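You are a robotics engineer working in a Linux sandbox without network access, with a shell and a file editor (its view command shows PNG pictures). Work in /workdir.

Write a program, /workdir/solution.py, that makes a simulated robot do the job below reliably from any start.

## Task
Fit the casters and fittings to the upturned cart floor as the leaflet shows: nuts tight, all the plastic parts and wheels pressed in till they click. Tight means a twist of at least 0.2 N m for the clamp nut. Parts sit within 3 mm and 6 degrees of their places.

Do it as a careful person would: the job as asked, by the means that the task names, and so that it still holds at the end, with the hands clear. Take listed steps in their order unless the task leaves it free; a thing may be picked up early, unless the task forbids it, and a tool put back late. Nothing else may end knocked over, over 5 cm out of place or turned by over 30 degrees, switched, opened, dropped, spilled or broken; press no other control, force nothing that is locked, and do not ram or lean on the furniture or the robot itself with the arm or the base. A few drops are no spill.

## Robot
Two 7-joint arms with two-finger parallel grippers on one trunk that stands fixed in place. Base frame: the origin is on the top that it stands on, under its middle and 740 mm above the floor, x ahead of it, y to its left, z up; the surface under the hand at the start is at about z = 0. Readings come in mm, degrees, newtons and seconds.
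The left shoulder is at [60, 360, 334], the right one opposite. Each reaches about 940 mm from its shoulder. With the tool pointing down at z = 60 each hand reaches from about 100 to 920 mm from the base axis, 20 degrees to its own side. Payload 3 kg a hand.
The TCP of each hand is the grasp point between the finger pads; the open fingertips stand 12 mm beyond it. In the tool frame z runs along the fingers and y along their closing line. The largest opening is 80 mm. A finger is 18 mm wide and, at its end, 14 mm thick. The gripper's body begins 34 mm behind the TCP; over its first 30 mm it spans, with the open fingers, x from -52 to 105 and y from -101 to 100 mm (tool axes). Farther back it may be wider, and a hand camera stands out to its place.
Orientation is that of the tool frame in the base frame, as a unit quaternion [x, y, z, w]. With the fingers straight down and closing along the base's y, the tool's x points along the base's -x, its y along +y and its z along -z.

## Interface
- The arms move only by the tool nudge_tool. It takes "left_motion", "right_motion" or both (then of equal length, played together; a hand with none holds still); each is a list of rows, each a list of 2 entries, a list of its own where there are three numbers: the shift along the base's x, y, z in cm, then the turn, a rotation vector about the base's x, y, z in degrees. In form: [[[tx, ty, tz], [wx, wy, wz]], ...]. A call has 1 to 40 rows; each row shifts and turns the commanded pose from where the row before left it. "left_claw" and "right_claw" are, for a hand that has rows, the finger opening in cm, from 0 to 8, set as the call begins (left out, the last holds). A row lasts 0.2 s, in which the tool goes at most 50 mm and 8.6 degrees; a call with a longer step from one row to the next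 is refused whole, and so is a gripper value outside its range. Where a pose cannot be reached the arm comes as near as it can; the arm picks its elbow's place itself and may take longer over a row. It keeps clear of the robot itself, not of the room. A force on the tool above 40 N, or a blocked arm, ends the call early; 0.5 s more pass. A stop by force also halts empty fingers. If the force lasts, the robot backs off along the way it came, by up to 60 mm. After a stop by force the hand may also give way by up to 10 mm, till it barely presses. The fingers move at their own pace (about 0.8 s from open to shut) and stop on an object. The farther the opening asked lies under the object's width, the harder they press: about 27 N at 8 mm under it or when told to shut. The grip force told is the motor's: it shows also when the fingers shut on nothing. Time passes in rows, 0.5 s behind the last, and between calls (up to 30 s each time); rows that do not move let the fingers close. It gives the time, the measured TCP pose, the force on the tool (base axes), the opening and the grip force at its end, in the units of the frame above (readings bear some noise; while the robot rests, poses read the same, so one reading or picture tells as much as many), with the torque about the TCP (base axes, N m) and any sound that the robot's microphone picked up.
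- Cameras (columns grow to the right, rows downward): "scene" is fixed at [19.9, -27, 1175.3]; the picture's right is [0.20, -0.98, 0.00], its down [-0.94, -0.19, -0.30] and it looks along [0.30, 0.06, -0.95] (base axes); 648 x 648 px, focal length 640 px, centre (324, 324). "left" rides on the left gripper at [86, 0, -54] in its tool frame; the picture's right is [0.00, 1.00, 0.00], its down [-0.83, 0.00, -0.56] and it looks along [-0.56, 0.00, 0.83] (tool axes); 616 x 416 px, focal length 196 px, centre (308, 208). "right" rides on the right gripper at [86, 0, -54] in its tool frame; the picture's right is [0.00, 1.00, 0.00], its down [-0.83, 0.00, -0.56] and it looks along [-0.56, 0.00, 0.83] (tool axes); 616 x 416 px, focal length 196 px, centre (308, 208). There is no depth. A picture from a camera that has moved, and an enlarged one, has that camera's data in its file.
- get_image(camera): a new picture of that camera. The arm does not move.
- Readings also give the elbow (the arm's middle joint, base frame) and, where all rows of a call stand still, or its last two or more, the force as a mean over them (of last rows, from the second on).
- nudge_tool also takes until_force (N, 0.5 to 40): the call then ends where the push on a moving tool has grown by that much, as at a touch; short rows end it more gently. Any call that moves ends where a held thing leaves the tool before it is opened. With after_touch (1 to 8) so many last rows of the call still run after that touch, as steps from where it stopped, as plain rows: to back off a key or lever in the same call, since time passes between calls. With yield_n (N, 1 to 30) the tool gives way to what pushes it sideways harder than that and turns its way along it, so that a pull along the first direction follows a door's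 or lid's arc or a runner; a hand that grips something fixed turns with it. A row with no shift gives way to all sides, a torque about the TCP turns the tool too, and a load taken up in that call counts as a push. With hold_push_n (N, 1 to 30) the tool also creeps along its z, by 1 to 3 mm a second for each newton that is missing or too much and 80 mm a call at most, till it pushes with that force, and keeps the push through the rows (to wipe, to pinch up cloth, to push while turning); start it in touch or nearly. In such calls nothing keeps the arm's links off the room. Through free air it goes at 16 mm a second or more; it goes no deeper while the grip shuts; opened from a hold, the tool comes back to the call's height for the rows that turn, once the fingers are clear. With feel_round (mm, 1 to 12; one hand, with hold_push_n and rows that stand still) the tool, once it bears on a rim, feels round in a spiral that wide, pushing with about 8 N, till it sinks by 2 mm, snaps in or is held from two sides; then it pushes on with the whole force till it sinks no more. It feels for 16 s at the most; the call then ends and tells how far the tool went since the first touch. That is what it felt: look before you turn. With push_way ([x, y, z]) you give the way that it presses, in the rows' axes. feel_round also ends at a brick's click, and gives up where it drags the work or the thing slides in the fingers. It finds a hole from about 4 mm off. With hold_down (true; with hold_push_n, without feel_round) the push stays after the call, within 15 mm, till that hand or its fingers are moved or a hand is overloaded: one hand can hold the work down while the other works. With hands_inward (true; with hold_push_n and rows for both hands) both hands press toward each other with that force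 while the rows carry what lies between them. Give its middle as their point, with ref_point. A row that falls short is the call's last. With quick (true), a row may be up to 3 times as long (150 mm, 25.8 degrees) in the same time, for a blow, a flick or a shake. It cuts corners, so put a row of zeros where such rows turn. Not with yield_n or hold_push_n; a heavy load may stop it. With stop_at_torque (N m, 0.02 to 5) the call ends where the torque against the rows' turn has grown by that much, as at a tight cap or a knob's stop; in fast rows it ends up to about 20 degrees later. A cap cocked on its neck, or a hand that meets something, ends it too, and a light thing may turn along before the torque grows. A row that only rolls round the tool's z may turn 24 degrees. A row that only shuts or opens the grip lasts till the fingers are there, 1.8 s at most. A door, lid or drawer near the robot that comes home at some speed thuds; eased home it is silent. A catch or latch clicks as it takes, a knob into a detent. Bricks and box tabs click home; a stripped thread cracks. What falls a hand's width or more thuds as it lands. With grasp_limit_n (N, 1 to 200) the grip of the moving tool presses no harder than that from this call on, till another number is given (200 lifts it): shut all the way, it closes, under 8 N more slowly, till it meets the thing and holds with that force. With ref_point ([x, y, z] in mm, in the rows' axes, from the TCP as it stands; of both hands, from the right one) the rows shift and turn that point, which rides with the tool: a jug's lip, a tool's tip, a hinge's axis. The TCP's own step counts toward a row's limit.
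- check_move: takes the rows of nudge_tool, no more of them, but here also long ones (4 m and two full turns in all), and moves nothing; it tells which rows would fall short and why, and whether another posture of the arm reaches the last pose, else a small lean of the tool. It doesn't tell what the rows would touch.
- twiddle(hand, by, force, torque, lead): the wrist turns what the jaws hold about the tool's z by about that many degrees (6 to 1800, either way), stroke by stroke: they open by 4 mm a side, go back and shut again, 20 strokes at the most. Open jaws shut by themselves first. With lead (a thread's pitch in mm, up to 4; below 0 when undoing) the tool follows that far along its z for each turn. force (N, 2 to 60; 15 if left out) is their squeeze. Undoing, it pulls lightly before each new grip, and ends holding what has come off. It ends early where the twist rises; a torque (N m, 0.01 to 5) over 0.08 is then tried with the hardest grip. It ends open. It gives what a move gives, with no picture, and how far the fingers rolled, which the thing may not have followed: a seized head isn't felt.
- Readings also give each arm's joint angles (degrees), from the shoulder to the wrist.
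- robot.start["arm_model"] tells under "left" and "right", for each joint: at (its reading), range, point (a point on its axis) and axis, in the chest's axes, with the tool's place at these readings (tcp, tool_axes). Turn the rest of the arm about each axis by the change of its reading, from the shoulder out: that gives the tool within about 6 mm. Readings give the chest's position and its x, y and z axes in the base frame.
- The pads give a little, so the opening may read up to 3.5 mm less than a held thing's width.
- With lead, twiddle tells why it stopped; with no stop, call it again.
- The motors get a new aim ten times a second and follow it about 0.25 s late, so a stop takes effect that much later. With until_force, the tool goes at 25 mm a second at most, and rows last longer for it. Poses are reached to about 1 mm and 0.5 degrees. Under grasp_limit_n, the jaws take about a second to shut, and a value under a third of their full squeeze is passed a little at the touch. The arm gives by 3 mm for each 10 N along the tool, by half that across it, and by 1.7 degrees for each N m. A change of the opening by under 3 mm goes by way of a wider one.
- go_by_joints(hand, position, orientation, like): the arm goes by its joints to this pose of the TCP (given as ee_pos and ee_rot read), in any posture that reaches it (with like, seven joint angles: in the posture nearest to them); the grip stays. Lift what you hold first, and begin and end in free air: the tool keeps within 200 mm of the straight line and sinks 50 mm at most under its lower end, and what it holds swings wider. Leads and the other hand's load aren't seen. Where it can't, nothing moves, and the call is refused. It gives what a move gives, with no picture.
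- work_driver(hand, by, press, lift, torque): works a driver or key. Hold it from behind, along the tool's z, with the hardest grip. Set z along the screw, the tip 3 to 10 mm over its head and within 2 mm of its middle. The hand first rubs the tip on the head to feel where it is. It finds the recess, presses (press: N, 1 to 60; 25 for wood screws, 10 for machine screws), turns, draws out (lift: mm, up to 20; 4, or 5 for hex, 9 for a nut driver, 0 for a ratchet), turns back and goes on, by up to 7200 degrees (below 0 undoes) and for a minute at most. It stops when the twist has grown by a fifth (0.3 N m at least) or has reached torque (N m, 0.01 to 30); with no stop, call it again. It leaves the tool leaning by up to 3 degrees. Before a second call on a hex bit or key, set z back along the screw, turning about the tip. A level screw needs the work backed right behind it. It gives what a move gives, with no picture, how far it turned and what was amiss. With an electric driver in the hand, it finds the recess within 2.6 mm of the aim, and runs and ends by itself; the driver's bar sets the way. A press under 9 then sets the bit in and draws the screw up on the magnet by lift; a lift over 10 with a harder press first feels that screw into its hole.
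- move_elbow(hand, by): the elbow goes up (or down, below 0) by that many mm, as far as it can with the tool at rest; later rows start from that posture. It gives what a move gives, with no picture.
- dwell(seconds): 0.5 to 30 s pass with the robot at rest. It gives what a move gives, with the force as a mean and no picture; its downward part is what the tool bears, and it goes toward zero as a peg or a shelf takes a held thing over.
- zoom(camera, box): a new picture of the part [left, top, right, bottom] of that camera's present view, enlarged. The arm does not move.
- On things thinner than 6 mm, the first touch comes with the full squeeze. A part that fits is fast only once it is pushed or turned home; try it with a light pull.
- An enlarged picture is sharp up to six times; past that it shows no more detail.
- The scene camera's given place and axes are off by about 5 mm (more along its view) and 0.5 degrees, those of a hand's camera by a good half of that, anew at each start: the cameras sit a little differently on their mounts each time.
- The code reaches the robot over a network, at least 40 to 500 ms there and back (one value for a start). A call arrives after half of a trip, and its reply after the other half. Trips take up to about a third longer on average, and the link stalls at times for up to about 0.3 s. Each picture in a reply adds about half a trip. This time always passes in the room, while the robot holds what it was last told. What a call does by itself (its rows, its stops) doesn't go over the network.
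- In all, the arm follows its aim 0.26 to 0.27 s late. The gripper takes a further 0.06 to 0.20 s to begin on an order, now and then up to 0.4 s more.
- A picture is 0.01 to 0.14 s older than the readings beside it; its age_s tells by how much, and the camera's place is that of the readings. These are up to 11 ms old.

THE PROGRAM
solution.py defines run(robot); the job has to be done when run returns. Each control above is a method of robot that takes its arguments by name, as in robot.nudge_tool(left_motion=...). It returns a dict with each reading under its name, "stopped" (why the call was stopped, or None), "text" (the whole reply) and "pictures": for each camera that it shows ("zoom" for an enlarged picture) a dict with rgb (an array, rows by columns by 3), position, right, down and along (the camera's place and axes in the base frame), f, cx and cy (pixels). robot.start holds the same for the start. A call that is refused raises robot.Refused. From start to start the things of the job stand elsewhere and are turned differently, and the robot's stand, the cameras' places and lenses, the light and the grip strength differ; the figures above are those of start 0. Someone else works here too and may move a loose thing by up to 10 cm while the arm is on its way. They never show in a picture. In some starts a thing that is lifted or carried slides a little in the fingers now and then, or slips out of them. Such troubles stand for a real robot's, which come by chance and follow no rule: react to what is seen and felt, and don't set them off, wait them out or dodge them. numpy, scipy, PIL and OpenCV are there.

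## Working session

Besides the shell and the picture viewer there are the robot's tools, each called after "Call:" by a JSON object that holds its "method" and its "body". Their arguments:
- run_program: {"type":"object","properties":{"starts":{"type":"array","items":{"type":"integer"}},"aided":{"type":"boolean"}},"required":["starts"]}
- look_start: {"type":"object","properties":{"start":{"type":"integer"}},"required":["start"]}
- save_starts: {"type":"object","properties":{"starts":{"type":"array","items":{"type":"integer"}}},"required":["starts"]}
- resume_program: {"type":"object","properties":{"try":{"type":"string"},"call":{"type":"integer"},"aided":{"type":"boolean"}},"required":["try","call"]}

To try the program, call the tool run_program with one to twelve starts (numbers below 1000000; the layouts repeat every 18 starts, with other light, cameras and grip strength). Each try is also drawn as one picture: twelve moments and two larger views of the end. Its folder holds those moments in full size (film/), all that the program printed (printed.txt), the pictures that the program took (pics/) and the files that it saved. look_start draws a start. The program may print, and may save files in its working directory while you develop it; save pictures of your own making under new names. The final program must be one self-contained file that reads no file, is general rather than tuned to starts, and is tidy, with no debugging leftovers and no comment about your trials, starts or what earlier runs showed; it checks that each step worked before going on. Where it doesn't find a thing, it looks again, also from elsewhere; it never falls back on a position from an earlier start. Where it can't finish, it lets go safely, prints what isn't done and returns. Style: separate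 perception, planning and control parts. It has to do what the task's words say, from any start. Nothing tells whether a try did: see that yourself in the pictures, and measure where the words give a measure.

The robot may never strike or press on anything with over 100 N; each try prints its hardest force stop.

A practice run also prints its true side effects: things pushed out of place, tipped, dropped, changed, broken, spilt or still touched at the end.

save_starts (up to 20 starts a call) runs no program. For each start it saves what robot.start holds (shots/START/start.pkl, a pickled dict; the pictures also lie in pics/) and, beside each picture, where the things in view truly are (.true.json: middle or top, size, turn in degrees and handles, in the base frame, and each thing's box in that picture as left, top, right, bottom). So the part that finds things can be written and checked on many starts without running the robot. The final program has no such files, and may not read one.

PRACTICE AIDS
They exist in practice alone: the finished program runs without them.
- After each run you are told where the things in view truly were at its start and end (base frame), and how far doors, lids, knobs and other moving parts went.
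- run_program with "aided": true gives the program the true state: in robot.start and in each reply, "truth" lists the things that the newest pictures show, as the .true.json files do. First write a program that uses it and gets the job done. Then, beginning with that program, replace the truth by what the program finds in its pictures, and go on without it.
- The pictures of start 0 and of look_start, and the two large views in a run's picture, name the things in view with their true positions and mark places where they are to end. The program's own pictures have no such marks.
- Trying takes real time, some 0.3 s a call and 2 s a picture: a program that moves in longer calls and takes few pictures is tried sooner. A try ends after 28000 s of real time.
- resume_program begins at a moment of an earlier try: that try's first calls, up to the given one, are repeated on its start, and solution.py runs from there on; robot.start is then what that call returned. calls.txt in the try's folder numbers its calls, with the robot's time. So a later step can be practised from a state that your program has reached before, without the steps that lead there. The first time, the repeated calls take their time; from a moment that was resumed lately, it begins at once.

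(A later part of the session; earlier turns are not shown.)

```bash
cd /workdir; cat src/40_control.py; sed -n 1,260p src/50_job.py
```

```text
# ======================================================================================================
# Control
# ======================================================================================================

STILL = [[0.0, 0.0, 0.0], [0.0, 0.0, 0.0]]


class Link:
    """The robot, with its newest readings and the sounds heard since they were last cleared."""

    def __init__(self, robot):
        self.robot, self.readings, self.heard = robot, robot.start, ""

    @property
    def clicked(self):
        return "snap" in self.heard or "click" in self.heard

    def call(self, control, **arguments):
        try:
            reply = getattr(self.robot, control)(**arguments)
        except self.robot.Refused as refusal:
            raise Trouble(f"{control} was refused: {refusal}") from refusal
        if "left_ee_pos" in reply:
            self.readings = reply
            self.heard += reply.get("heard") or ""
        return reply


def rows_along(poses):
    steps = (step_between(start, end) for start, end in zip(poses, poses[1:]))
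    return [[(step[:3] / 10).tolist(), step[3:].tolist()] for step in steps]


class Hand:
    """One arm with its gripper and its camera."""

    def __init__(self, link, name):
        self.link, self.name, self.mount = link, name, Mount()
        self.lens = link.robot.start["pictures"][name]

    def read(self, what):
        return np.array(self.link.readings[f"{self.name}_{what}"], float)

    @property
    def pose(self):
        return frame(Rotation.from_quat(self.read("ee_rot")).as_matrix().T, self.read("ee_pos"))

    @property
    def opening(self):
        return float(self.read("gripper_width"))

    @property
    def yaw(self):
        return heading(self.pose[:3, 1]) - 90

    def play(self, rows, opening=None, **options):
        """Plays the rows; gives the reason if they were stopped."""
        if opening is not None:
            options[f"{self.name}_claw"] = float(np.clip(opening, 0, 80)) / 10
        for first in range(0, len(rows), 40):
            stopped = self.link.call("nudge_tool", **{f"{self.name}_motion": rows[first:first + 40]}, **options)["stopped"]
            if stopped:
                return re.split(r"[.;]\s", stopped)[0]
        return None

    def rows_to(self, poses, shift_step=45.0, turn_step=8.0):
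        return rows_along(traced([self.pose, *poses], shift_step, turn_step))

    def reaches(self, poses):
        rows = rows_along([self.pose, *poses])
        return "would fall short" not in self.link.call("check_move", **{f"{self.name}_motion": rows})["text"]

    def can_take(self, pose):
        """Whether any posture of the arm reaches a pose."""
        return "no clear posture" not in self.link.call("check_move", **{f"{self.name}_motion": rows_along([self.pose, pose])})["text"]

    def holds(self, width=None):
        """Whether the fingers are shut on something, of about that width if one is given."""
        return self.opening > 0.8 and self.read("gripper_force") > 5 and (width is None or -6 < self.opening - width < 3)

    def height_over(self, pose):
        return self.pose[2, 3] - pose[2, 3]

    def move(self, *poses, speed=45.0, **options):
        """Goes through the poses; anything that keeps the tool from the last of them is Trouble."""
        for way in (poses, poses[-1:]):
            stopped = self.play(self.rows_to(way, speed), **options)
            miss = step_between(self.pose, poses[-1])
            if stopped or norm(miss[:3]) > 20:
                break
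            if norm(miss[:3]) < 5 and norm(miss[3:]) < 3:
                return
        raise Trouble(f"the {self.name} hand didn't get there: {stopped or 'it fell short'}")

    def settle(self, pose, point=(0, 0, 0), tolerance=0.7):
        """Brings a point of the tool's frame to where a pose puts it.

        The arm moves in steps of about a millimetre; a short lift and return takes out a part of a step by chance.
        """
        for _ in range(7):
            twist = step_between(self.pose, pose)[3:]
            twist[np.abs(twist) < 0.5] = 0
            miss = apply(pose, point) - apply(moved(self.pose, np.r_[0, 0, 0, twist]), point)
            if norm(miss[:2]) < tolerance and abs(miss[2]) < 1.2 and not twist.any():
                break
            step = np.r_[np.round(miss / 1.1), twist]
            lift = shift(z=0 if step.any() else 3)
            self.play(self.rows_to([lift @ self.pose, moved(self.pose, step)], 2, 3))

    def lower(self, pose, force, speed=5.0):
        """Goes toward a pose until it meets something; gives the height that is left."""
        self.play(self.rows_to([pose], speed), until_force=force)
        return self.height_over(pose)

    def push_down(self, force, seconds, **options):
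        self.play([STILL] * round(seconds / 0.2), hold_push_n=force, push_way=[0, 0, -1], **options)

    def rub(self, direction, force):
        """Slides 2 mm to and fro while pushing down."""
        rows = [[(0.05 * way * direction).tolist(), STILL[1]] for way in [1] * 4 + [-1] * 8 + [1] * 4]
        self.play(rows, hold_push_n=force, push_way=[0, 0, -1])

    def twist(self, torque):
        """Shuts the fingers and turns them clockwise, a little at a time; gives the highest twist (N m) that they met."""
        self.grip(0)
        highest = 0.0
        for _ in range(6):
            self.play([[STILL[0], [0.0, 0.0, -1.0]]] * 3 + [STILL] * 2)
            highest = max(highest, self.read("moment")[2])
            if highest >= torque:
                break
        return highest

    def grip(self, opening):
        self.play([STILL], opening)
        return self.opening

    def picture(self):
        return View(self.link.call("get_image", camera=self.name)["pictures"][self.name], self.mount, self.opening)

    def close_up(self, point, radius):
        """An enlarged picture of what lies within a radius of a point."""
        x, y, depth = apply(inv(self.pose @ CAMERA_IN_TOOL), point)
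        size = np.array(self.lens["rgb"].shape[1::-1])
        half = size / 2 * np.clip(2 * self.lens["f"] * radius / max(depth, 1) / size[1], 1 / 6, 1)
        middle = np.clip(size / 2 + self.lens["f"] * np.array([x, y]) / max(depth, 1), half, size - half)
        reply = self.link.call("zoom", camera=self.name, box=np.r_[middle - half, middle + half].round().astype(int).tolist())
        return View(reply["pictures"]["zoom"], self.mount, self.opening)


def move_both(hands, poses):
    """Takes both hands straight to their poses at once."""
    steps = [step_between(hand.pose, pose) for hand, pose in zip(hands, poses)]
    count = int(max(max(norm(step[:3]) / 45, norm(step[3:]) / 8) for step in steps)) + 1
    rows = {f"{hand.name}_motion": [[(step[:3] / 10 / count).tolist(), (step[3:] / count).tolist()]] * count + [STILL] * 2
            for hand, step in zip(hands, steps)}
    stopped = hands[0].link.call("nudge_tool", **rows, left_claw=8, right_claw=8)["stopped"]
    if stopped:
        raise Trouble(f"the hands were stopped: {stopped}")

# ======================================================================================================
# The job
# ======================================================================================================

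SWEEP = ((380, 450, -170, 250), (560, 450, -170, 290), (560, 150, -490, 290), (380, 150, -490, 250))   # x, left y, right y, z
PARKED = {"left": tool_pose((290, 700, 340), 55), "right": tool_pose((290, -700, 340), -55)}
SURE, SEEN = 0.5, 0.36                               # the quality of a fit that needs no second look, and of one that counts
HOVER = 60.0
NUT_PITCH, NUT_GRIP = 1.0, 26.5                      # the latter is the height of the TCP over the nut's seat
NUT_TWIST, LEAST_TWIST = 0.3, 0.24                   # N m: what is aimed at, and what will do
MOVES_A_SEAT = 24


@dataclass
class Fitting:
    """How a kind of part goes into its seat. Heights count from the seat."""
    depth: float                                     # the height of the first possible touch
    caught: float                                    # the height under which it is surely on its way in
    clicks: bool = False
    let_go: tuple = (0,)                             # the heights at which the fingers may open
    opening: float = 0.0                             # of the fingers as they press on it
    slant: np.ndarray = field(default_factory=shift)  # how it is held on the way in, so that its own edges guide it


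FITTINGS = {RING: Fitting(8, 5, True, opening=78), CATCH: Fitting(10, 6, True), BUSH: Fitting(10, 6.5, True, (3, 5)),
            RAIL: Fitting(20, 14, let_go=(0, 4, 8, 12), opening=16),
            FORK: Fitting(18, 10, opening=16, slant=shift(y=FORK_HOLE) @ turn(x=5) @ shift(y=-FORK_HOLE)),
            NUT: Fitting(15.5, 11, let_go=(7,)), WHEEL: Fitting(33, 7, True)}


def is_entering(thing, seat):
    """Whether a part is in its seat, or well on its way in."""
    step = step_between(seat, thing.kind.nearest(thing.pose, seat))
    return norm(step[:2]) < 4 and -3 < step[2] < FITTINGS[thing.kind].caught + 1 and norm(step[3:]) < 12


@dataclass
class Load:
    """A part in the fingers."""
    thing: Thing
    plan: Transfer
    in_hand: np.ndarray                              # the part in the tool's frame
    source: np.ndarray                               # the tool's pose where the part came free


class Job:
    def __init__(self, robot):
        self.link, self.planner = Link(robot), Planner(robot.start)
        self.hands = {name: Hand(self.link, name) for name in HANDS}
        self.things, self.floor = [], None
        self.active, self.load = None, None          # the name of the hand at work, and what it holds
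        self.astray = None                           # where the part that was handled last is to be looked for

    @property
    def hand(self):
        return self.hands[self.active]

    def others(self, thing):
        return [other for other in self.things if other is not thing]

    def loose(self, kinds=PARTS):
        return [thing for thing in self.things if thing.kind in kinds and not thing.fitted]

    def missing(self, kind):
        return kind.count - sum(thing.kind is kind for thing in self.things)

    def fitted(self, kind):
        return sum(thing.kind is kind and thing.fitted for thing in self.things)

    # ---------------------------------------------------------------- getting about

    def travel(self, hand, goal, opening=None):
        """Takes a hand, and what it holds, over everything to a pose."""
        points = np.r_[finger_points(hand.opening), finger_points(hand.opening if opening is None else opening)]
        if self.load:
            points = np.r_[points, apply(self.load.in_hand, self.load.thing.kind.shape.skin)]
        for eased in (False, True):
            if eased:
                self.ease(hand)
            routes = self.planner.routes(hand.name, self.things, hand.read("joint angles"), hand.pose, goal, points)
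            for poses in itertools.islice(routes, 5):
                if hand.reaches([*poses, goal]):
                    if poses[0, 2, 3] > hand.pose[2, 3] + 2:
                        hand.move(poses[0])
                    hand.move(*thinned(poses), opening=opening)
                    if poses[-1, 2, 3] > goal[2, 3] + 2:
                        hand.move(goal)
                    return
        self.planner.shunned.append((hand.name, goal))
        raise Trouble(f"the {hand.name} hand finds no way")

    def ease(self, hand):
        """Lifts the hand and brings the arm back into the posture that the planner reckons with."""
        pose = shift(z=max(0, 200 - hand.pose[2, 3])) @ hand.pose
        hand.play(hand.rows_to([pose]))
        posture = self.planner.arms[hand.name].solve(pose[None])[0][0]
        with contextlib.suppress(Trouble):
            self.link.call("go_by_joints", hand=hand.name, position=pose[:3, 3].tolist(),
                           orientation=Rotation.from_matrix(pose[:3, :3]).as_quat().tolist(), like=posture.tolist())

    def use(self, name):
        """The hand of that name, with the other one out of its way."""
        if name != self.active:
            other = HANDS[name == "left"]
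            self.travel(self.hands[other], PARKED[other], opening=80)
            self.active = name
        return self.hands[name]

    def reach_for(self, point, yaws, opening, height):
        """Takes an empty hand, pointing down, to a height over a point; gives the tool's pose at the point."""
        poses = np.array([tool_pose(point, yaw) for yaw in yaws])
        turns = norm(rotation_of(poses @ inv(self.hand.pose)), axis=1)
        name, pose = self.planner.stance(self.things, poses, 0.03 * turns, opening, 2, self.active)
        hand = self.use(name)
        self.travel(hand, shift(z=height + 25) @ pose, opening)
        hand.move(shift(z=height) @ pose, speed=5, until_force=4)
        hand.settle(shift(z=height) @ pose)
        return pose

    # ---------------------------------------------------------------- looking

    def sweep(self, offset=(0, 0, 0)):
        """Pictures of the whole table."""
        hands, views = list(self.hands.values()), []
        stops = [[tool_pose(np.add((x, y, z), offset), 0, 30) for y in ys] for x, *ys, z in SWEEP]
        if self.floor is None:
            move_both(hands, [shift(min(0, 470 - hand.pose[0, 3]), 0, max(0, 290 - hand.pose[2, 3])) @ hand.pose for hand in hands])
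        else:
            self.travel(self.use("right"), stops[0][1], opening=80)
            self.travel(hands[0], stops[0][0], opening=80)
        self.active = None
        for poses in stops:
            move_both(hands, poses)
            views += [hand.picture() for hand in hands]
        return views

    def look_at(self, point, distance, radius, yaw=None, pitch=30, names=HANDS):
        """A picture of a point from about a distance, yaw and pitch."""
        options = list(itertools.product(range(0, 360, 20), (-15, 0, 15, 30, 45, 60), (1, 1.25, 1.6)))
        poses = np.array([tool_pose(point, a, b) @ shift(*-distance * far * CAMERA_IN_TOOL[:3, 2] - CAMERA_IN_TOOL[:3, 3])
                          for a, b, far in options])
        costs = np.array([0.2 * abs(b - pitch) + 15 * far + (0.2 * abs((a - yaw + 180) % 360 - 180) if yaw is not None else 0)
                          for a, b, far in options])
        costs[poses[:, 2, 3] < 75] = np.inf
        name, pose = self.planner.stance(self.things, poses, costs, 80, 15, self.active, names)
        hand = self.use(name)
        self.travel(hand, pose, opening=80)
        hand.play([STILL] * 2)
        return hand.close_up(point, radius)

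    def on_bare_table(self, thing):
        """Whether a part has nothing under it or close beside it."""
        room = self.planner.room(self.others(thing))
        return thing.bottom < 2 and room.heights(apply(thing.pose, thing.kind.shape.skin), 4).max() < 1

    def refit(self, views, thing, radius=9):
        """Whether the views show a loose part about where it is believed to be; if so, its pose is brought up to date."""
        kind = thing.kind
        rests = kind.rests if self.on_bare_table(thing) else [kind.grounded(thing.pose, thing.bottom)]
        quality, pose = Search(views, kind, self.others(thing)).near(thing.middle, radius, rests)
        if quality > SEEN:
            thing.pose = kind.nearest(pose, thing.pose)
        return quality > SEEN

    def examine(self, thing):
        """Like refit, with new pictures. Among other things a part may lie in any way, so it is looked at from three sides."""
        kind, radius = thing.kind, thing.kind.shape.radius + 45
        distance, yaw = max(170, 1.3 * radius), self.hand.yaw if self.active else 0
        if self.on_bare_table(thing):
            return self.refit([self.look_at(thing.middle, distance, radius)], thing, 14)
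        views = [self.look_at(thing.middle, distance, radius, side, 5) for side in (yaw, yaw + 115, yaw + 230)]
        seats = [self.floor @ seat for seat in SEATS[kind][self.fitted(kind):][:1]]
        quality, pose = Search(views, kind, self.others(thing)).anyhow(thing.middle, [thing.pose, *seats])
        if quality > SEEN:
            thing.pose = pose
        return quality > SEEN

    def get_bearings(self):
        """Finds the floor and what stands round it, and calibrates both cameras on the floor."""
        views = []
        for offset in ((0, 0, 0), (-40, 60, 40), (-40, -60, 40)):
            views += self.sweep(offset)
            self.planner.set_table(table_region(views))
            self.things = find_station(views, self.planner.region)
            if not self.missing(FLOOR):
                break
        else:
            raise Trouble("the cart floor is not to be seen")
        floor, close = next(thing.pose for thing in self.things if thing.kind is FLOOR), []
        for name, side in (("right", 1), ("left", -1)):
            for x, yaw, pitch, distance in ((0, 130, 30, 220), (0, 60, 30, 220), (0, -40, 10, 220), (-60, 0, 20, 170)):
                close.append(self.look_at(apply(floor, (x, 0, FLOOR_TOP)), distance, 0.65 * distance, side * yaw, pitch, [name]))
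        self.floor = calibrate(close, floor)
        self.things = [Thing(thing.kind, self.floor if thing.kind in FLOOR_PIECES else thing.pose) for thing in self.things]
        for thing in self.things:
            if thing.kind in (BLOCK, STRIPS, LEAFLET, CARTON):
                search = Search(views, thing.kind, self.others(thing))
                thing.pose = search.refine(search.best_views(thing.middle), thing.pose, None, 5)
        return views

    def take_stock(self, views, places=(), untouched=False):
        """Finds the missing parts in the views; while some are still missing, it looks at the places in turn.

        Parts that nobody has touched yet can be trusted to rest on level ground.
        """
        doubted = []
        for place in [None, *places]:
            if not any(self.missing(kind) for kind in PARTS):
                break
            with contextlib.suppress(Trouble):
                if place is not None:
                    views = views[-11:] + [self.look_at(place, 230, 230)]
                for kind in PARTS:
                    for quality, thing in find_parts(views, self.things, kind, self.missing(kind), self.planner.region):
                        if not self.missing(kind) or any(other.kind is kind and norm(other.middle - thing.middle) < 12 for other in doubted):
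                            continue
                        doubted.append(Thing(kind, thing.pose))
                        if quality > SURE and (untouched or self.on_bare_table(thing)) or self.examine(thing):
                            self.things.append(thing)

    def survey(self, views, untouched=False):
        """Finds the missing parts, wherever they are on the table."""
        ys = PLAN[self.planner.region][:, 1]
        places = [np.r_[x, y, 0] for x in (130, 660, 400) for y in np.linspace(ys.min() + 110, ys.max() - 110, 4)]
        self.take_stock(views, places, untouched)

    def forget_moved(self, views):
        """Forgets the loose parts that the views show to be gone."""
        for thing in self.loose():
            plain = [view for view in views if view.shows(thing.middle, self.others(thing))]
            if plain and not self.refit(plain, thing):
                self.things.remove(thing)

    def look_anew(self, place):
        """Finds out how things lie round a place where something went wrong."""
        self.things = [thing for thing in self.things if thing not in self.loose() or norm((thing.middle - place)[:2]) > 15]
        yaw = self.hand.yaw
        views = [self.look_at(np.r_[place[:2], 15], 240, 190, side, 20) for side in (yaw, yaw + 120)]
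        self.forget_moved(views)
        self.take_stock(views)

    # ---------------------------------------------------------------- handling

    def pick(self, thing, plan):
        """Takes a part and lifts it, unless the plan no longer suits what is seen; tells which."""
        hand, before = self.use(plan.hand), thing.pose
        for pose in (thing.pose @ plan.grip, plan.target @ plan.grip):
            if not hand.can_take(pose):
                self.planner.shunned.append((hand.name, pose))
                return False
        self.travel(hand, shift(z=HOVER) @ thing.pose @ plan.grip, opening=80)
        hand.play([STILL])
        views = [hand.close_up(thing.middle, thing.kind.shape.radius + 30)]
        self.astray = thing.middle
        if not self.refit(views, thing):
            raise Trouble(f"the {thing.kind.name} is not where it was")
        for other in self.loose():
            if other is not thing and views[0].holds(views[0].project(other.middle), 30):
                search = Search(views, other.kind, self.others(other))
```

```bash
cd /workdir; sed -n 260,540p src/50_job.py
```

```text
                search = Search(views, other.kind, self.others(other))
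                pose = search.refine(views, other.pose, search.screens(other.middle))
                if search.quality(views, pose, search.screens(other.middle)) > SURE:
                    other.pose = pose
        tool, way_out = thing.pose @ plan.grip, [thing.pose @ pose @ plan.grip for pose in plan.way_out]
        play = self.planner.fit_cost(self.planner.room(self.others(thing)), tool[None], plan.width)[1][0]
        change = step_between(before, thing.pose)
        if not play or norm(change[3:]) > 12 or norm(change[:3]) > (max(1.5, thing.kind.shape.radius / 25) if way_out else 12):
            return False
        if not hand.reaches([shift(z=HOVER) @ tool, tool, *way_out]):
            self.planner.shunned.append((hand.name, tool))
            return False
        above = shift(z=np.clip(apply(thing.pose, thing.kind.shape.corners)[:, 2].max() + 22 - tool[2, 3], 12, HOVER)) @ tool
        hand.move(shift(z=HOVER) @ tool, opening=plan.width + 2 * play)
        for pose in (above, tool):
            if hand.lower(pose, 4) > 2.5:
                self.planner.shunned.append((hand.name, tool))
                raise Trouble(f"the fingers met something on the way down to the {thing.kind.name}")
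            hand.settle(pose)
        hand.grip(0)
        if not hand.holds(None if plan.anyhow else plan.width):
            hand.grip(plan.width + 2 * play)
            self.planner.shunned.append((hand.name, tool))
            raise Trouble(f"the fingers didn't get hold of the {thing.kind.name}")
        self.things.remove(thing)
        self.load = Load(thing, plan, inv(plan.grip), [tool, *way_out][-1])
        if way_out:
            hand.move(*way_out, speed=5, until_force=20)
        self.lift()
        return True

    def lift(self):
        """Lifts the held part. One that is wedged comes out under a light pull that is kept up."""
        hand, start = self.hand, self.hand.pose
        if hand.play(hand.rows_to([shift(z=z) @ start for z in (1, 2, 3, 4, 30)]), until_force=9):
            heights = []
            while hand.holds() and hand.height_over(start) < 25:
                hand.play([STILL] * 40, hold_push_n=10, push_way=[0, 0, 1])
                heights.append(hand.height_over(start))
                if len(heights) > 3 and heights[-1] < heights[-4] + 0.7:
                    raise Trouble(f"the {self.load.thing.kind.name} is stuck")
        self.check_hold()

    def check_hold(self):
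        if not self.hand.holds(None if self.load.plan.anyhow else self.load.plan.width):
            raise Trouble(f"the {self.load.thing.kind.name} is not in the fingers")

    def bring(self, height):
        """Brings the held part to a height over its target, however it now sits in the fingers; gives the tool's pose there."""
        hand, load = self.hand, self.load
        kind, target = load.thing.kind, load.plan.target
        self.travel(hand, shift(z=height + 10) @ target @ inv(load.in_hand))
        hand.play([STILL])
        self.check_hold()
        view = hand.close_up(apply(hand.pose @ load.in_hand, kind.shape.middle), kind.shape.radius * 1.1 + 8)
        quality, in_hand = find_in_hand(view, kind, load.in_hand)
        if quality < SURE:
            raise Trouble(f"it is unclear how the {kind.name} sits in the fingers")
        load.in_hand = kind.nearest(in_hand, load.in_hand)
        tool = target @ inv(load.in_hand)
        if not self.planner.fits(self.things, tool, load.plan.width):
            raise Trouble(f"the {kind.name} has slid too far in the fingers")
        hand.settle(shift(z=height) @ tool, load.in_hand[:3, 3], 0.5)
        return tool

    def let_go(self, play):
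        self.astray, self.load = apply(self.hand.pose @ self.load.in_hand, self.load.thing.kind.shape.middle), None
        self.hand.grip(self.hand.opening + 2 * play)
        self.hand.move(shift(z=45) @ self.hand.pose, speed=15, until_force=12)

    def set_aside(self, thing, plan):
        if not self.pick(thing, plan):
            return
        if plan.anyhow:
            self.unload([plan.target @ plan.grip])
        else:
            self.hand.lower(shift(z=-1) @ self.bring(6), 2, speed=1)
            self.let_go(plan.release_play)
        self.look_anew(self.astray)

    def insert(self, seat):
        """Feels the held part into its seat, as far as the fingers can go with it; tells whether it is home."""
        hand, load, kind = self.hand, self.load, self.load.thing.kind
        fitting, raised = FITTINGS[kind], load.plan.target[2, 3] - seat[2, 3]
        load.plan.target = load.plan.target @ fitting.slant

        def height():
            return raised + hand.height_over(tool)

        def caught():
            return self.link.clicked or height() < fitting.caught

        for _ in range(4):
            tool = self.bring(fitting.depth - raised + 3)
            hand.lower(shift(z=0 if raised else -2) @ tool, 6 if fitting.clicks else 3, speed=2)
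            if not caught() and height() > fitting.depth - 3:
                hand.push_down(4, 1.6, yield_n=1)
            if not caught() and kind is FORK and height() < fitting.depth - 2:
                hand.rub(seat[:3, 0], 2.5)
            elif not caught():
                hand.push_down(5, 0.4, feel_round=3)
            if caught() and kind is FORK:
                tool = shift(z=-height()) @ hand.pose @ load.in_hand @ inv(fitting.slant) @ inv(load.in_hand)
                hand.lower(shift(z=-1) @ tool, 5, speed=1)
            if caught() and fitting.clicks and not raised and not self.link.clicked:
                hand.lower(shift(z=-10) @ hand.pose, 22, speed=1)
            self.check_hold()
            if caught():
                return abs(height()) < 2.5 and self.link.clicked == fitting.clicks
            hand.move(shift(z=fitting.depth - raised + 13) @ tool, speed=15, until_force=12)
        raise Trouble(f"the {kind.name} doesn't go into its seat")

    def press(self, kind, seat):
        """Feels with the fingertips for a part in its seat, and presses it home."""
        fitting, corners = FITTINGS[kind], apply(seat, kind.shape.corners)
        top = corners[:, 2].max()
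        yaws = heading(self.floor[:, 0]) + np.arange(90, 450, 180 if kind in (RAIL, FORK) else 15)
        pose = self.reach_for(np.r_[corners[corners[:, 2] > top - 1, :2].mean(axis=0), top + FINGER_TIP], yaws,
                              fitting.opening, fitting.depth + 3)
        hand, home = self.hand, fitting.caught if kind is NUT else 2
        hand.lower(shift(z=-5) @ pose, 3, speed=2)
        for force in (12, 22, 30) if fitting.clicks else (10,):
            height = hand.height_over(pose)
            if -3 < height < fitting.caught + 1 and (height > home or fitting.clicks and not self.link.clicked):
                hand.lower(shift(z=-12) @ pose, force, speed=1)
        height = hand.height_over(pose)
        hand.move(shift(z=45) @ pose, speed=15)
        if not -3 < height < home:
            raise Trouble(f"the {kind.name} is not home in its seat")

    def tighten(self, seat):
        """Screws down the nut that sits on a stud, and measures the twist that it takes."""
        point, twist = seat[:3, 3] + NUT_GRIP * UP, 0.0
        self.reach_for(point, range(0, 360, 15), 39, 0)
        hand = self.hand
        for number in range(8):
            if self.link.call("twiddle", hand=hand.name, by=720, force=25, lead=NUT_PITCH, torque=NUT_TWIST)["stopped"] or number > 2:
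                hand.settle(tool_pose(point, hand.yaw))
                twist = max(twist, hand.twist(NUT_TWIST))
                hand.grip(39)
            if twist >= NUT_TWIST or twist >= LEAST_TWIST and number > 4:
                break
            hand.settle(tool_pose(point, hand.yaw))
        hand.move(shift(z=45) @ hand.pose, speed=15, until_force=12)
        if twist < LEAST_TWIST:
            raise Trouble("the clamp nut doesn't get tight")

    def secure(self, kind, seat, home):
        """Finishes the fitting of a part that was let go in its seat."""
        if not home:
            self.press(kind, seat)
        if kind is NUT:
            self.tighten(seat)
        self.things.append(Thing(kind, seat, fitted=True))

    def fit(self, thing, plan, seat):
        self.link.heard = ""
        if self.pick(thing, plan):
            home = self.insert(seat)
            self.let_go(plan.release_play)
            self.secure(thing.kind, seat, home or thing.kind is NUT)

    # ---------------------------------------------------------------- putting things right

    def unload(self, places=()):
        """Leaves what the hand may still hold in a free place on the table. What doesn't come away stays where it is."""
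        hand, load, play = self.hand, self.load, 4
        if hand.holds() and not hand.play(hand.rows_to([shift(z=25) @ hand.pose], 5), until_force=12):
            thing = Thing(load.thing.kind, hand.pose @ load.in_hand)
            for tool in [*places, *self.planner.put_down(hand.name, thing, self.things, hand.pose, load.plan.width), load.source]:
                with contextlib.suppress(Trouble):
                    if hand.holds():
                        self.travel(hand, shift(z=30) @ tool)
                        play = 4 if tool is load.source else 10
                    break
            if hand.holds():
                hand.lower(shift(z=-hand.pose[2, 3]) @ hand.pose, 2, speed=2)
        self.let_go(play)

    def free_hands(self):
        if self.load:
            self.unload()
        for hand in self.hands.values():
            if hand.pose[2, 3] < 110:
                hand.play(hand.rows_to([shift(z=110 - hand.pose[2, 3]) @ hand.pose], 15), until_force=15)

    def recover(self, kind, seat):
        """Frees the hands, and finds out anew how things lie. A part that has got into its seat is finished there."""
        self.free_hands()
        place, self.astray = self.astray, None
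        at_seat = place is not None and self.missing(kind) and norm((place - apply(seat, kind.shape.middle))[:2]) < 30
        if place is not None:
            self.look_anew(place)
        if at_seat and self.missing(kind) and self.examine(thing := Thing(kind, seat)):
            self.things.append(thing)
        seated = [thing for thing in self.loose([kind]) if is_entering(thing, seat)]
        if at_seat and (seated or self.missing(kind)):
            self.things, self.link.heard = [thing for thing in self.things if thing not in seated], ""
            with contextlib.suppress(Trouble):
                return self.secure(kind, seat, False)
            self.free_hands()
            self.look_anew(place)
        if any(self.missing(each) for each in PARTS):
            views = self.sweep()
            self.forget_moved(views)
            self.survey(views)

    # ---------------------------------------------------------------- the steps

    def in_the_way(self):
        """The loose parts that lie askew, on the floor or in its hole."""
        return [thing for thing in self.loose() if thing.askew or norm((thing.middle - self.floor[:3, 3])[:2]) < HOLE_RADIUS
                or thing.middle[2] > FLOOR_TOP + 3 and over_plate(self.floor, thing.middle)]

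    def advance(self, kind, seat):
        """Makes the next move toward a part of the kind in the seat."""
        planner, heights = self.planner, FITTINGS[kind].let_go
        goal = Goal(np.array([shift(z=height) @ seat @ like for like in kind.likes for height in heights]),
                    np.tile(0.8 * np.subtract(heights, heights[0]), len(kind.likes)), 56, True)
        first, self.astray = self.in_the_way(), None
        for thing in first:
            usable = thing.kind is kind and not thing.askew and planner.transfer(thing, self.others(thing), goal, limit=42)
            plan = not usable and planner.move_aside(thing, self.others(thing), favoured=self.active)
            if plan:
                return self.set_aside(thing, plan)
        direct = {thing: planner.transfer(thing, self.others(thing), goal, self.active) for thing in self.loose([kind])}
        for thing in sorted(direct, key=lambda thing: (thing not in first, direct[thing].cost if direct[thing] else np.inf)):
            plan, final = planner.next_move(thing, self.others(thing), goal, self.active)
            if plan:
                return self.fit(thing, plan, seat) if final else self.set_aside(thing, plan)
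        for thing in direct:
            for other in planner.blockers(thing, self.others(thing), goal):
                plan = planner.move_aside(other, self.others(other), thing.middle, self.active)
                if plan:
                    return self.set_aside(other, plan)
            self.astray = thing.middle
        raise Trouble(f"no {kind.name} can be taken")

    def fill(self, kind, seat):
        """Works on a seat until a part is fitted in it."""
        before, troubled = self.fitted(kind), False
        for _ in range(MOVES_A_SEAT):
            try:
                (self.recover if troubled else self.advance)(kind, seat)
                troubled = False
            except Trouble as trouble:
                print(f"Trying again: {trouble}.")
                troubled = True
            if self.fitted(kind) > before:
                return
        raise Trouble(f"a {kind.name} can't be fitted")

    def work(self):
        if self.floor is None:
            self.survey(self.get_bearings(), untouched=True)
        for kind, seats in SEATS.items():
            for seat in seats[self.fitted(kind):]:
                self.fill(kind, self.floor @ seat)

    def finish(self):
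        """Takes the hands clear of the work, and tells what is left to do."""
        with contextlib.suppress(Trouble):
            self.free_hands()
            if self.active:
                self.travel(self.hand, PARKED[self.active], opening=80)
        left = [f"{kind.count - self.fitted(kind)} x {kind.name}" for kind in SEATS if self.fitted(kind) < kind.count]
        print(f"Not fitted: {', '.join(left)}." if left else "All parts are fitted.")


def run(robot):
    job = Job(robot)
    try:
        job.work()
    except Trouble as trouble:
        print(f"Giving up: {trouble}.")
    finally:
        job.finish()
```

```bash
cd /workdir; cat src/20_vision.py | sed -n 1,300p
```

```text
# ======================================================================================================
# Perception
# ======================================================================================================

CAMERA_IN_TOOL = np.array([[0.0, -0.8269, -0.5624, 85.8], [1.0, 0.0, 0.0, 0.0],
                           [0.0, -0.5624, 0.8269, -53.5], [0.0, 0.0, 0.0, 1.0]])

PLAN_STEP = 2.0
PLAN = np.stack(np.meshgrid(np.arange(-20, 800, PLAN_STEP), np.arange(-780, 780, PLAN_STEP), indexing="ij"), axis=-1)


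class Mount:
    """How a hand camera sits: its small offset from the place that its pictures give."""

    def __init__(self):
        self.error = np.zeros(6)
        self.correction = np.eye(4)
        self.table_colour = np.array([-0.17, 0.0, 4.7])

    def set(self, error):
        self.error = np.array(error)
        self.correction = shift(*error[:3]) @ turn(*error[3:])


def ramp(values, zero, one):
    return np.clip((values - zero) / (one - zero), 0, 1)


def colour_classes(rgb, mount):
    """How well (0 to 1) each pixel suits each class of colour. The blue of the table serves as the reference."""
    red, green, blue = cv2.split(np.log(cv2.GaussianBlur(rgb, (0, 0), 0.7).astype(np.float32) + 4))
    channels = [red - blue, green - (red + blue) / 2, (red + green + blue) / 3]
    blueish = (channels[0] < -0.04) & (np.abs(channels[1]) < 0.07) & (channels[2] > 4)
    if blueish.mean() > 0.04:
        mount.table_colour = np.array([np.median(channel[blueish][::7]) for channel in channels])
    warm, lime, light = (channel - np.float32(usual) for channel, usual in zip(channels, mount.table_colour))
    tinted, vivid, grey = ramp(warm, 0.07, 0.17), ramp(warm, 0.6, 0.85), ramp(np.abs(lime), 0.11, 0.07)
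    hue, lit = lime / np.maximum(warm, 0.3), ramp(light + 0.7 * vivid, -1.1, -0.8)
    return {
        "table": (1 - tinted) * grey * ramp(light, 0.6, 0.45),
        "pale": np.maximum(tinted, ramp(light, 0.45, 0.6)) * grey * ramp(warm, 0.68, 0.55) * ramp(light, -0.55, -0.3),
        "black": tinted * ramp(light, -0.2, -0.5) * (1 - vivid * lit),
        "red": ramp(warm, 0.4, 0.6) * ramp(hue, -0.13, -0.19) * ramp(light, -1.3, -1.0),
        "brown": ramp(warm, 0.4, 0.62) * ramp(hue, -0.19, -0.13) * ramp(hue, 0.07, 0.03) * lit,
        "wood": ramp(warm, 0.3, 0.45) * ramp(hue, 0.0, 0.05) * ramp(hue, 0.22, 0.17) * ramp(light, -1.0, -0.7),
        "yellow": vivid * ramp(hue, 0.15, 0.21)}


class View:
    """A picture of a hand camera. Pixel coordinates count from the middle of the first pixel."""

    def __init__(self, picture, mount, opening):
        self.rgb = np.ascontiguousarray(picture["rgb"])
        self.mount, self.opening = mount, opening
        self.given = frame([picture[key] for key in ("right", "down", "along")], picture["position"])
        self.tool = self.given @ inv(CAMERA_IN_TOOL)
        self.f = picture["f"]
        self.centre = np.array([picture["cx"], picture["cy"]]) - 0.5
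        self.size = np.array(self.rgb.shape[1::-1])
        self._outlines = {}

    @property
    def pose(self):
        return self.given @ self.mount.correction

    @cached_property
    def colours(self):
        return {name: (255 * share).astype(np.uint8) for name, share in colour_classes(self.rgb, self.mount).items()}

    def coloured(self, names):
        """How well (0 to 1) each pixel suits one of the classes of colour."""
        return np.max([self.colours[name] for name in names], axis=0) / np.float32(255)

    def local(self, points):
        pose = self.pose
        return (points - pose[:3, 3]) @ pose[:3, :3]

    def project(self, points):
        local = self.local(points)
        return self.centre + self.f * local[..., :2] / np.maximum(local[..., 2:], 1.0)

    def scale(self, point):
        """Pixels per mm at a point."""
        return self.f / max(self.local(point)[2], 1.0)

    def at_height(self, pixels, z):
        """Where the rays through the pixels reach the height z."""
        pose = self.pose
        rays = np.concatenate([(pixels - self.centre) / self.f, np.ones_like(pixels[..., :1])], axis=-1) @ pose[:3, :3].T
        return pose[:3, 3] + rays * (z - pose[2, 3]) / np.minimum(rays[..., 2:], -1e-3)

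    def holds(self, pixels, border=0):
        return np.all((pixels >= border) & (pixels <= self.size - 1 - border), axis=-1)

    def hidden(self, points, triangles):
        """Which of the points lie behind one of the triangles."""
        eye = self.pose[:3, 3]
        a, b, c = np.moveaxis(triangles - eye, 1, 0)
        sides = np.stack([np.cross(b, c), np.cross(c, a), np.cross(a, b)])
        volume = np.sum(a * sides[0], axis=1)
        sides = (sides[:, volume < -1e-6] / volume[volume < -1e-6, None]).astype(np.float32)
        u, v, w = sides @ (points - eye).T.astype(np.float32)
        return np.any((u >= 0) & (v >= 0) & (w >= 0) & (u + v + w > 1.004), axis=0)

    def shows(self, point, things):
        """Whether a point is in plain view among the things, and neither far off nor seen at a low angle."""
        return (self.scale(point) > 0.45 and angle_between(self.pose[:3, 3] - point, UP) < 48
                and self.sample(~self.hand_mask, self.project(point + circle(20, 0, sides=6))).all()
                and not self.hidden(point[None], np.concatenate([thing.triangles for thing in things]))[0])

    def silhouette(self, triangles, grow=0):
        mask = np.zeros(self.rgb.shape[:2], np.uint8)
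        local = self.local(triangles)
        facing = np.sum(np.cross(local[:, 0], local[:, 1]) * local[:, 2], axis=1) < 0
        triangles = triangles[facing & (local[..., 2].min(axis=1) > 5)]
        for corners in np.clip(self.project(triangles) * 8, -1e5, 1e5).round().astype(np.int32):
            cv2.fillConvexPoly(mask, corners, 1, shift=3)
        return (cv2.dilate(mask, np.ones((2 * grow + 1,) * 2, np.uint8)) if grow else mask) > 0

    def outline(self, thing):
        """The flat indices of the pixels that a thing covers."""
        key = thing.kind, thing.pose.tobytes()
        if key not in self._outlines:
            self._outlines[key] = np.flatnonzero(self.silhouette(thing.triangles, grow=2)).astype(np.int32)
        return self._outlines[key]

    def plan_homography(self, z):
        """From (column, row) of the plan at the height z to pixels."""
        pose = self.pose
        lens = np.array([[self.f, 0, self.centre[0]], [0, self.f, self.centre[1]], [0, 0, 1]])
        return lens @ pose[:3, :3].T @ np.c_[[0, PLAN_STEP, 0], [PLAN_STEP, 0, 0], np.r_[PLAN[0, 0], z] - pose[:3, 3]]

    def slopes(self, blur):
        """The gradient of the three colours, scaled so that a step reads alike at every blur."""
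        return self._slopes(max(0.7, round(blur * 2) / 2))

    @lru_cache(12)
    def _slopes(self, blur):
        smooth = cv2.GaussianBlur(np.sqrt(self.rgb.astype(np.float32) + 8), (0, 0), blur)
        return [cv2.Sobel(smooth, -1, dx, 1 - dx, scale=np.hypot(blur, 0.8) / 8) for dx in (1, 0)]

    def edge_strength(self, pixels, normals, blur):
        """0 to 1: how clearly an edge runs through each pixel, square to its normal."""
        pixels = pixels.astype(np.float32)
        gx, gy = (cv2.remap(slope, pixels, None, cv2.INTER_LINEAR) for slope in self.slopes(blur))
        across = norm(gx * normals[..., :1] + gy * normals[..., 1:], axis=-1)
        along = norm(gy * normals[..., :1] - gx * normals[..., 1:], axis=-1)
        strength = np.maximum(across - along, 0)
        return strength / (strength + 0.3)

    @lru_cache(8)
    def edge_maps(self, tolerance):
        """For eight directions of the normal: the clearest edge within the tolerance (pixels) of each pixel."""
        gx, gy = self.slopes(min(tolerance / 3, 2.0))
        xx, xy, yy = ((a * b).sum(axis=2) for a, b in ((gx, gx), (gx, gy), (gy, gy)))
        maps = []
        for angle in np.arange(8) * np.pi / 8:
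            c, s = np.float32(np.cos(angle)), np.float32(np.sin(angle))
            across = np.abs(c * c * xx + 2 * c * s * xy + s * s * yy)
            strength = np.maximum(np.sqrt(across) - 1.5 * np.sqrt(np.abs(xx + yy - across)), 0)
            maps.append(cv2.dilate(strength / (strength + 0.3), np.ones((2 * tolerance + 1,) * 2, np.uint8)))
        return (255 * np.array(maps)).astype(np.uint8)

    def sample(self, image, pixels, layer=0):
        """The image's values at the pixels; 0 outside the picture."""
        (width, height), (column, row) = self.size, ((pixels[..., axis] + 0.5).astype(np.int32) for axis in (0, 1))
        inside = (column > 0) & (column < width) & (row > 0) & (row < height)
        return image.take((layer * height + row) * width + column, mode="clip") * inside

    @cached_property
    def hand(self):
        return np.concatenate([apply(self.tool, PALM)] + [
            apply(self.tool @ turn(z=angle) @ shift(y=self.opening / 2), FINGER) for angle in (0, 180)])

    @cached_property
    def hand_mask(self):
        mask = self.silhouette(self.hand, grow=round(2 * self.f / 100))
        mask[max(0, int(self.centre[1] + 0.76 * self.f)):] = True
        return mask


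def visible_edges(view, shape, pose, screens=None, most=400):
    """The edge points of a shape that a view shows, with their tangents, in the shape's own frame."""
    rays = shape.points - apply(inv(pose), view.pose[:3, 3])
    first, second = np.sum(rays * shape.first, axis=1) < 0, np.sum(rays * shape.second, axis=1) < 0
    index = np.flatnonzero((first != second) | (shape.sharp & first))
    index = index[view.holds(view.project(apply(pose, shape.points[index])), 3)]
    if len(index) > most:
        index = index[np.linspace(0, len(index) - 1, most).astype(int)]
    triangles = apply(pose, shape.triangles)
    triangles = np.concatenate([triangles, view.hand] + ([] if screens is None else [screens]))
    index = index[~view.hidden(apply(pose, shape.points[index]), triangles)]
    return shape.points[index], shape.tangents[index]


def edge_pixels(view, pose, points, tangents):
    pixels = view.project(apply(pose, points))
    direction = unit(view.project(apply(pose, points + 0.2 * tangents)) - pixels)
    return pixels, direction[:, ::-1] * [-1, 1]


def edge_support(view, shapes, pose, screens=None):
    """0 to 1: how clearly the view shows an edge at each of the visible edge points of the shapes."""
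    points, tangents = map(np.concatenate, zip(*(visible_edges(view, shape, pose, screens, 250) for shape in shapes)))
    if len(points) < 8:
        return np.zeros(1)
    scale = view.scale(apply(pose, shapes[0].middle))
    pixels, normals = edge_pixels(view, pose, points, tangents)
    offsets = np.linspace(-1, 1, 3)[:, None] * max(0.6, 0.3 * scale)
    return view.edge_strength(pixels[:, None] + offsets * normals[:, None], normals[:, None], scale / 4).max(axis=1)


def match_edges(view, pixels, normals, reach):
    """For each model edge point, the way (pixels) along its normal to the picture's edge, and a weight."""
    offsets = np.linspace(-reach, reach, 21)
    strength = view.edge_strength(pixels[:, None] + offsets[:, None] * normals[:, None], normals[:, None], reach / 5)
    left, middle, right = strength[:, :-2], strength[:, 1:-1], strength[:, 2:]
    peaks = np.where((middle > left) & (middle >= right), middle, 0) * np.exp(-1.2 * (offsets[1:-1] / reach) ** 2)
    best = np.arange(len(pixels)), peaks.argmax(axis=1)
    fraction = (left[best] - right[best]) / np.minimum(2 * (left[best] + right[best] - 2 * middle[best]), -1e-6)
    return offsets[1:-1][best[1]] + np.clip(fraction, -0.5, 0.5) * reach / 10, np.where(peaks[best] > 0, middle[best], 0)


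def align(sights, spread, reaches, screens=None, most=400):
    """The parameters x for which the model edges lie on the pictures' edges.

    sights(x) lists (view, shape, pose), spread gives the usual size of each parameter, and reaches the
    distances (mm) over which edges are sought, one for each round.
    """
    x, spread = np.zeros(len(spread)), np.asarray(spread, float) + 1e-6
    for reach in reaches:
        matches = {}
        for number, (view, shape, pose) in enumerate(sights(x)):
            points, tangents = visible_edges(view, shape, pose, screens, most)
            if len(points) >= 8:
                pixels, normals = edge_pixels(view, pose, points, tangents)
                width = max(2.0, reach * view.scale(apply(pose, points.mean(axis=0))))
                way, weight = match_edges(view, pixels, normals, width)
                matches[number] = points, normals / width, pixels + way[:, None] * normals, weight
        if not matches:
            break

        def misses(values):
            seen = sights(values)
            return np.concatenate([np.sum((seen[number][0].project(apply(seen[number][2], points)) - found) * normals, axis=1)
                                   for number, (points, normals, found, _) in matches.items()])

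        miss = misses(x)
        jacobian = np.stack([(misses(x + step) - miss) / 0.01 for step in np.eye(len(x)) * 0.01], axis=1)
        trust, step = np.concatenate([match[3] for match in matches.values()]) ** 2, np.zeros(len(x))
        for tolerance in (0.8, 0.5, 0.3, 0.2, 0.2):
            weighted = jacobian.T * trust / (1 + ((miss + jacobian @ step) / tolerance) ** 2) ** 2
            prior = 1 / (spread ** 2 + (x + step) ** 2 / 4)
            step = -np.linalg.solve(weighted @ jacobian + np.diag(prior), weighted @ miss + prior * x)
        x = x + step
    sights(x)
    return x


def plan_of(views, image_of, z):
    """The images of the views laid on the plan at the height z; the view from most nearly above counts most."""
    total, weights = 0, 1e-6
    for view in views:
        warp, eye = view.plan_homography(z), view.pose
        seen, image = (cv2.warpPerspective(image.astype(np.float32), warp, PLAN.shape[1::-1], flags=cv2.WARP_INVERSE_MAP | 1)
                       for image in (~view.hand_mask, image_of(view)))
        ahead = (PLAN - eye[:2, 3]) @ eye[:2, 2] > eye[2, 3] * eye[2, 2]
        weight = seen * ahead * (np.sum((PLAN - eye[:2, 3]) ** 2, axis=2) / eye[2, 3] ** 2 + 1) ** -3
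        total, weights = total + weight * image, weights + weight
    return (total / weights).astype(np.float32)


def table_region(views):
    """The cells of the plan that belong to this table; the things on the tables beside it are other people's."""
    blue = ndimage.binary_opening(plan_of(views, lambda view: view.coloured(["table"]), 0) > 0.6, np.ones((7, 7)))
    labels, _ = ndimage.label(blue)
    sizes = np.bincount(labels.ravel())
    rows, columns = np.nonzero(blue & (sizes > 0.1 * sizes[1:].max(initial=0))[labels])
    region = np.zeros(PLAN.shape[:2], np.uint8)
    if len(rows):
        cv2.fillConvexPoly(region, cv2.convexHull(np.c_[columns, rows].astype(np.int32)), 1)
    return ndimage.binary_erosion(region, iterations=7)


class Search:
    """Looks for things of one kind in some views, leaving aside what the known things explain."""

    def __init__(self, views, kind, known):
        self.views, self.kind, self.known = views, kind, known
        self._evidence = {}

    def evidence(self, view):
        """From -1 (another colour) over 0 (hidden or explained) to 1 (the kind's colour), for each pixel."""
        if view not in self._evidence:
            match = view.coloured(self.kind.colours)
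            evidence = match + view.coloured(self.kind.colours + self.kind.trim) - 1
            for thing in self.known:
                area = view.outline(thing)
                theirs = np.max([view.colours[colour].flat[area] for colour in thing.kind.colours + thing.kind.trim], axis=0) / 255
                evidence.flat[area] = match.flat[area] = match.flat[area] * ramp(theirs, 0.4, 0.1)
```

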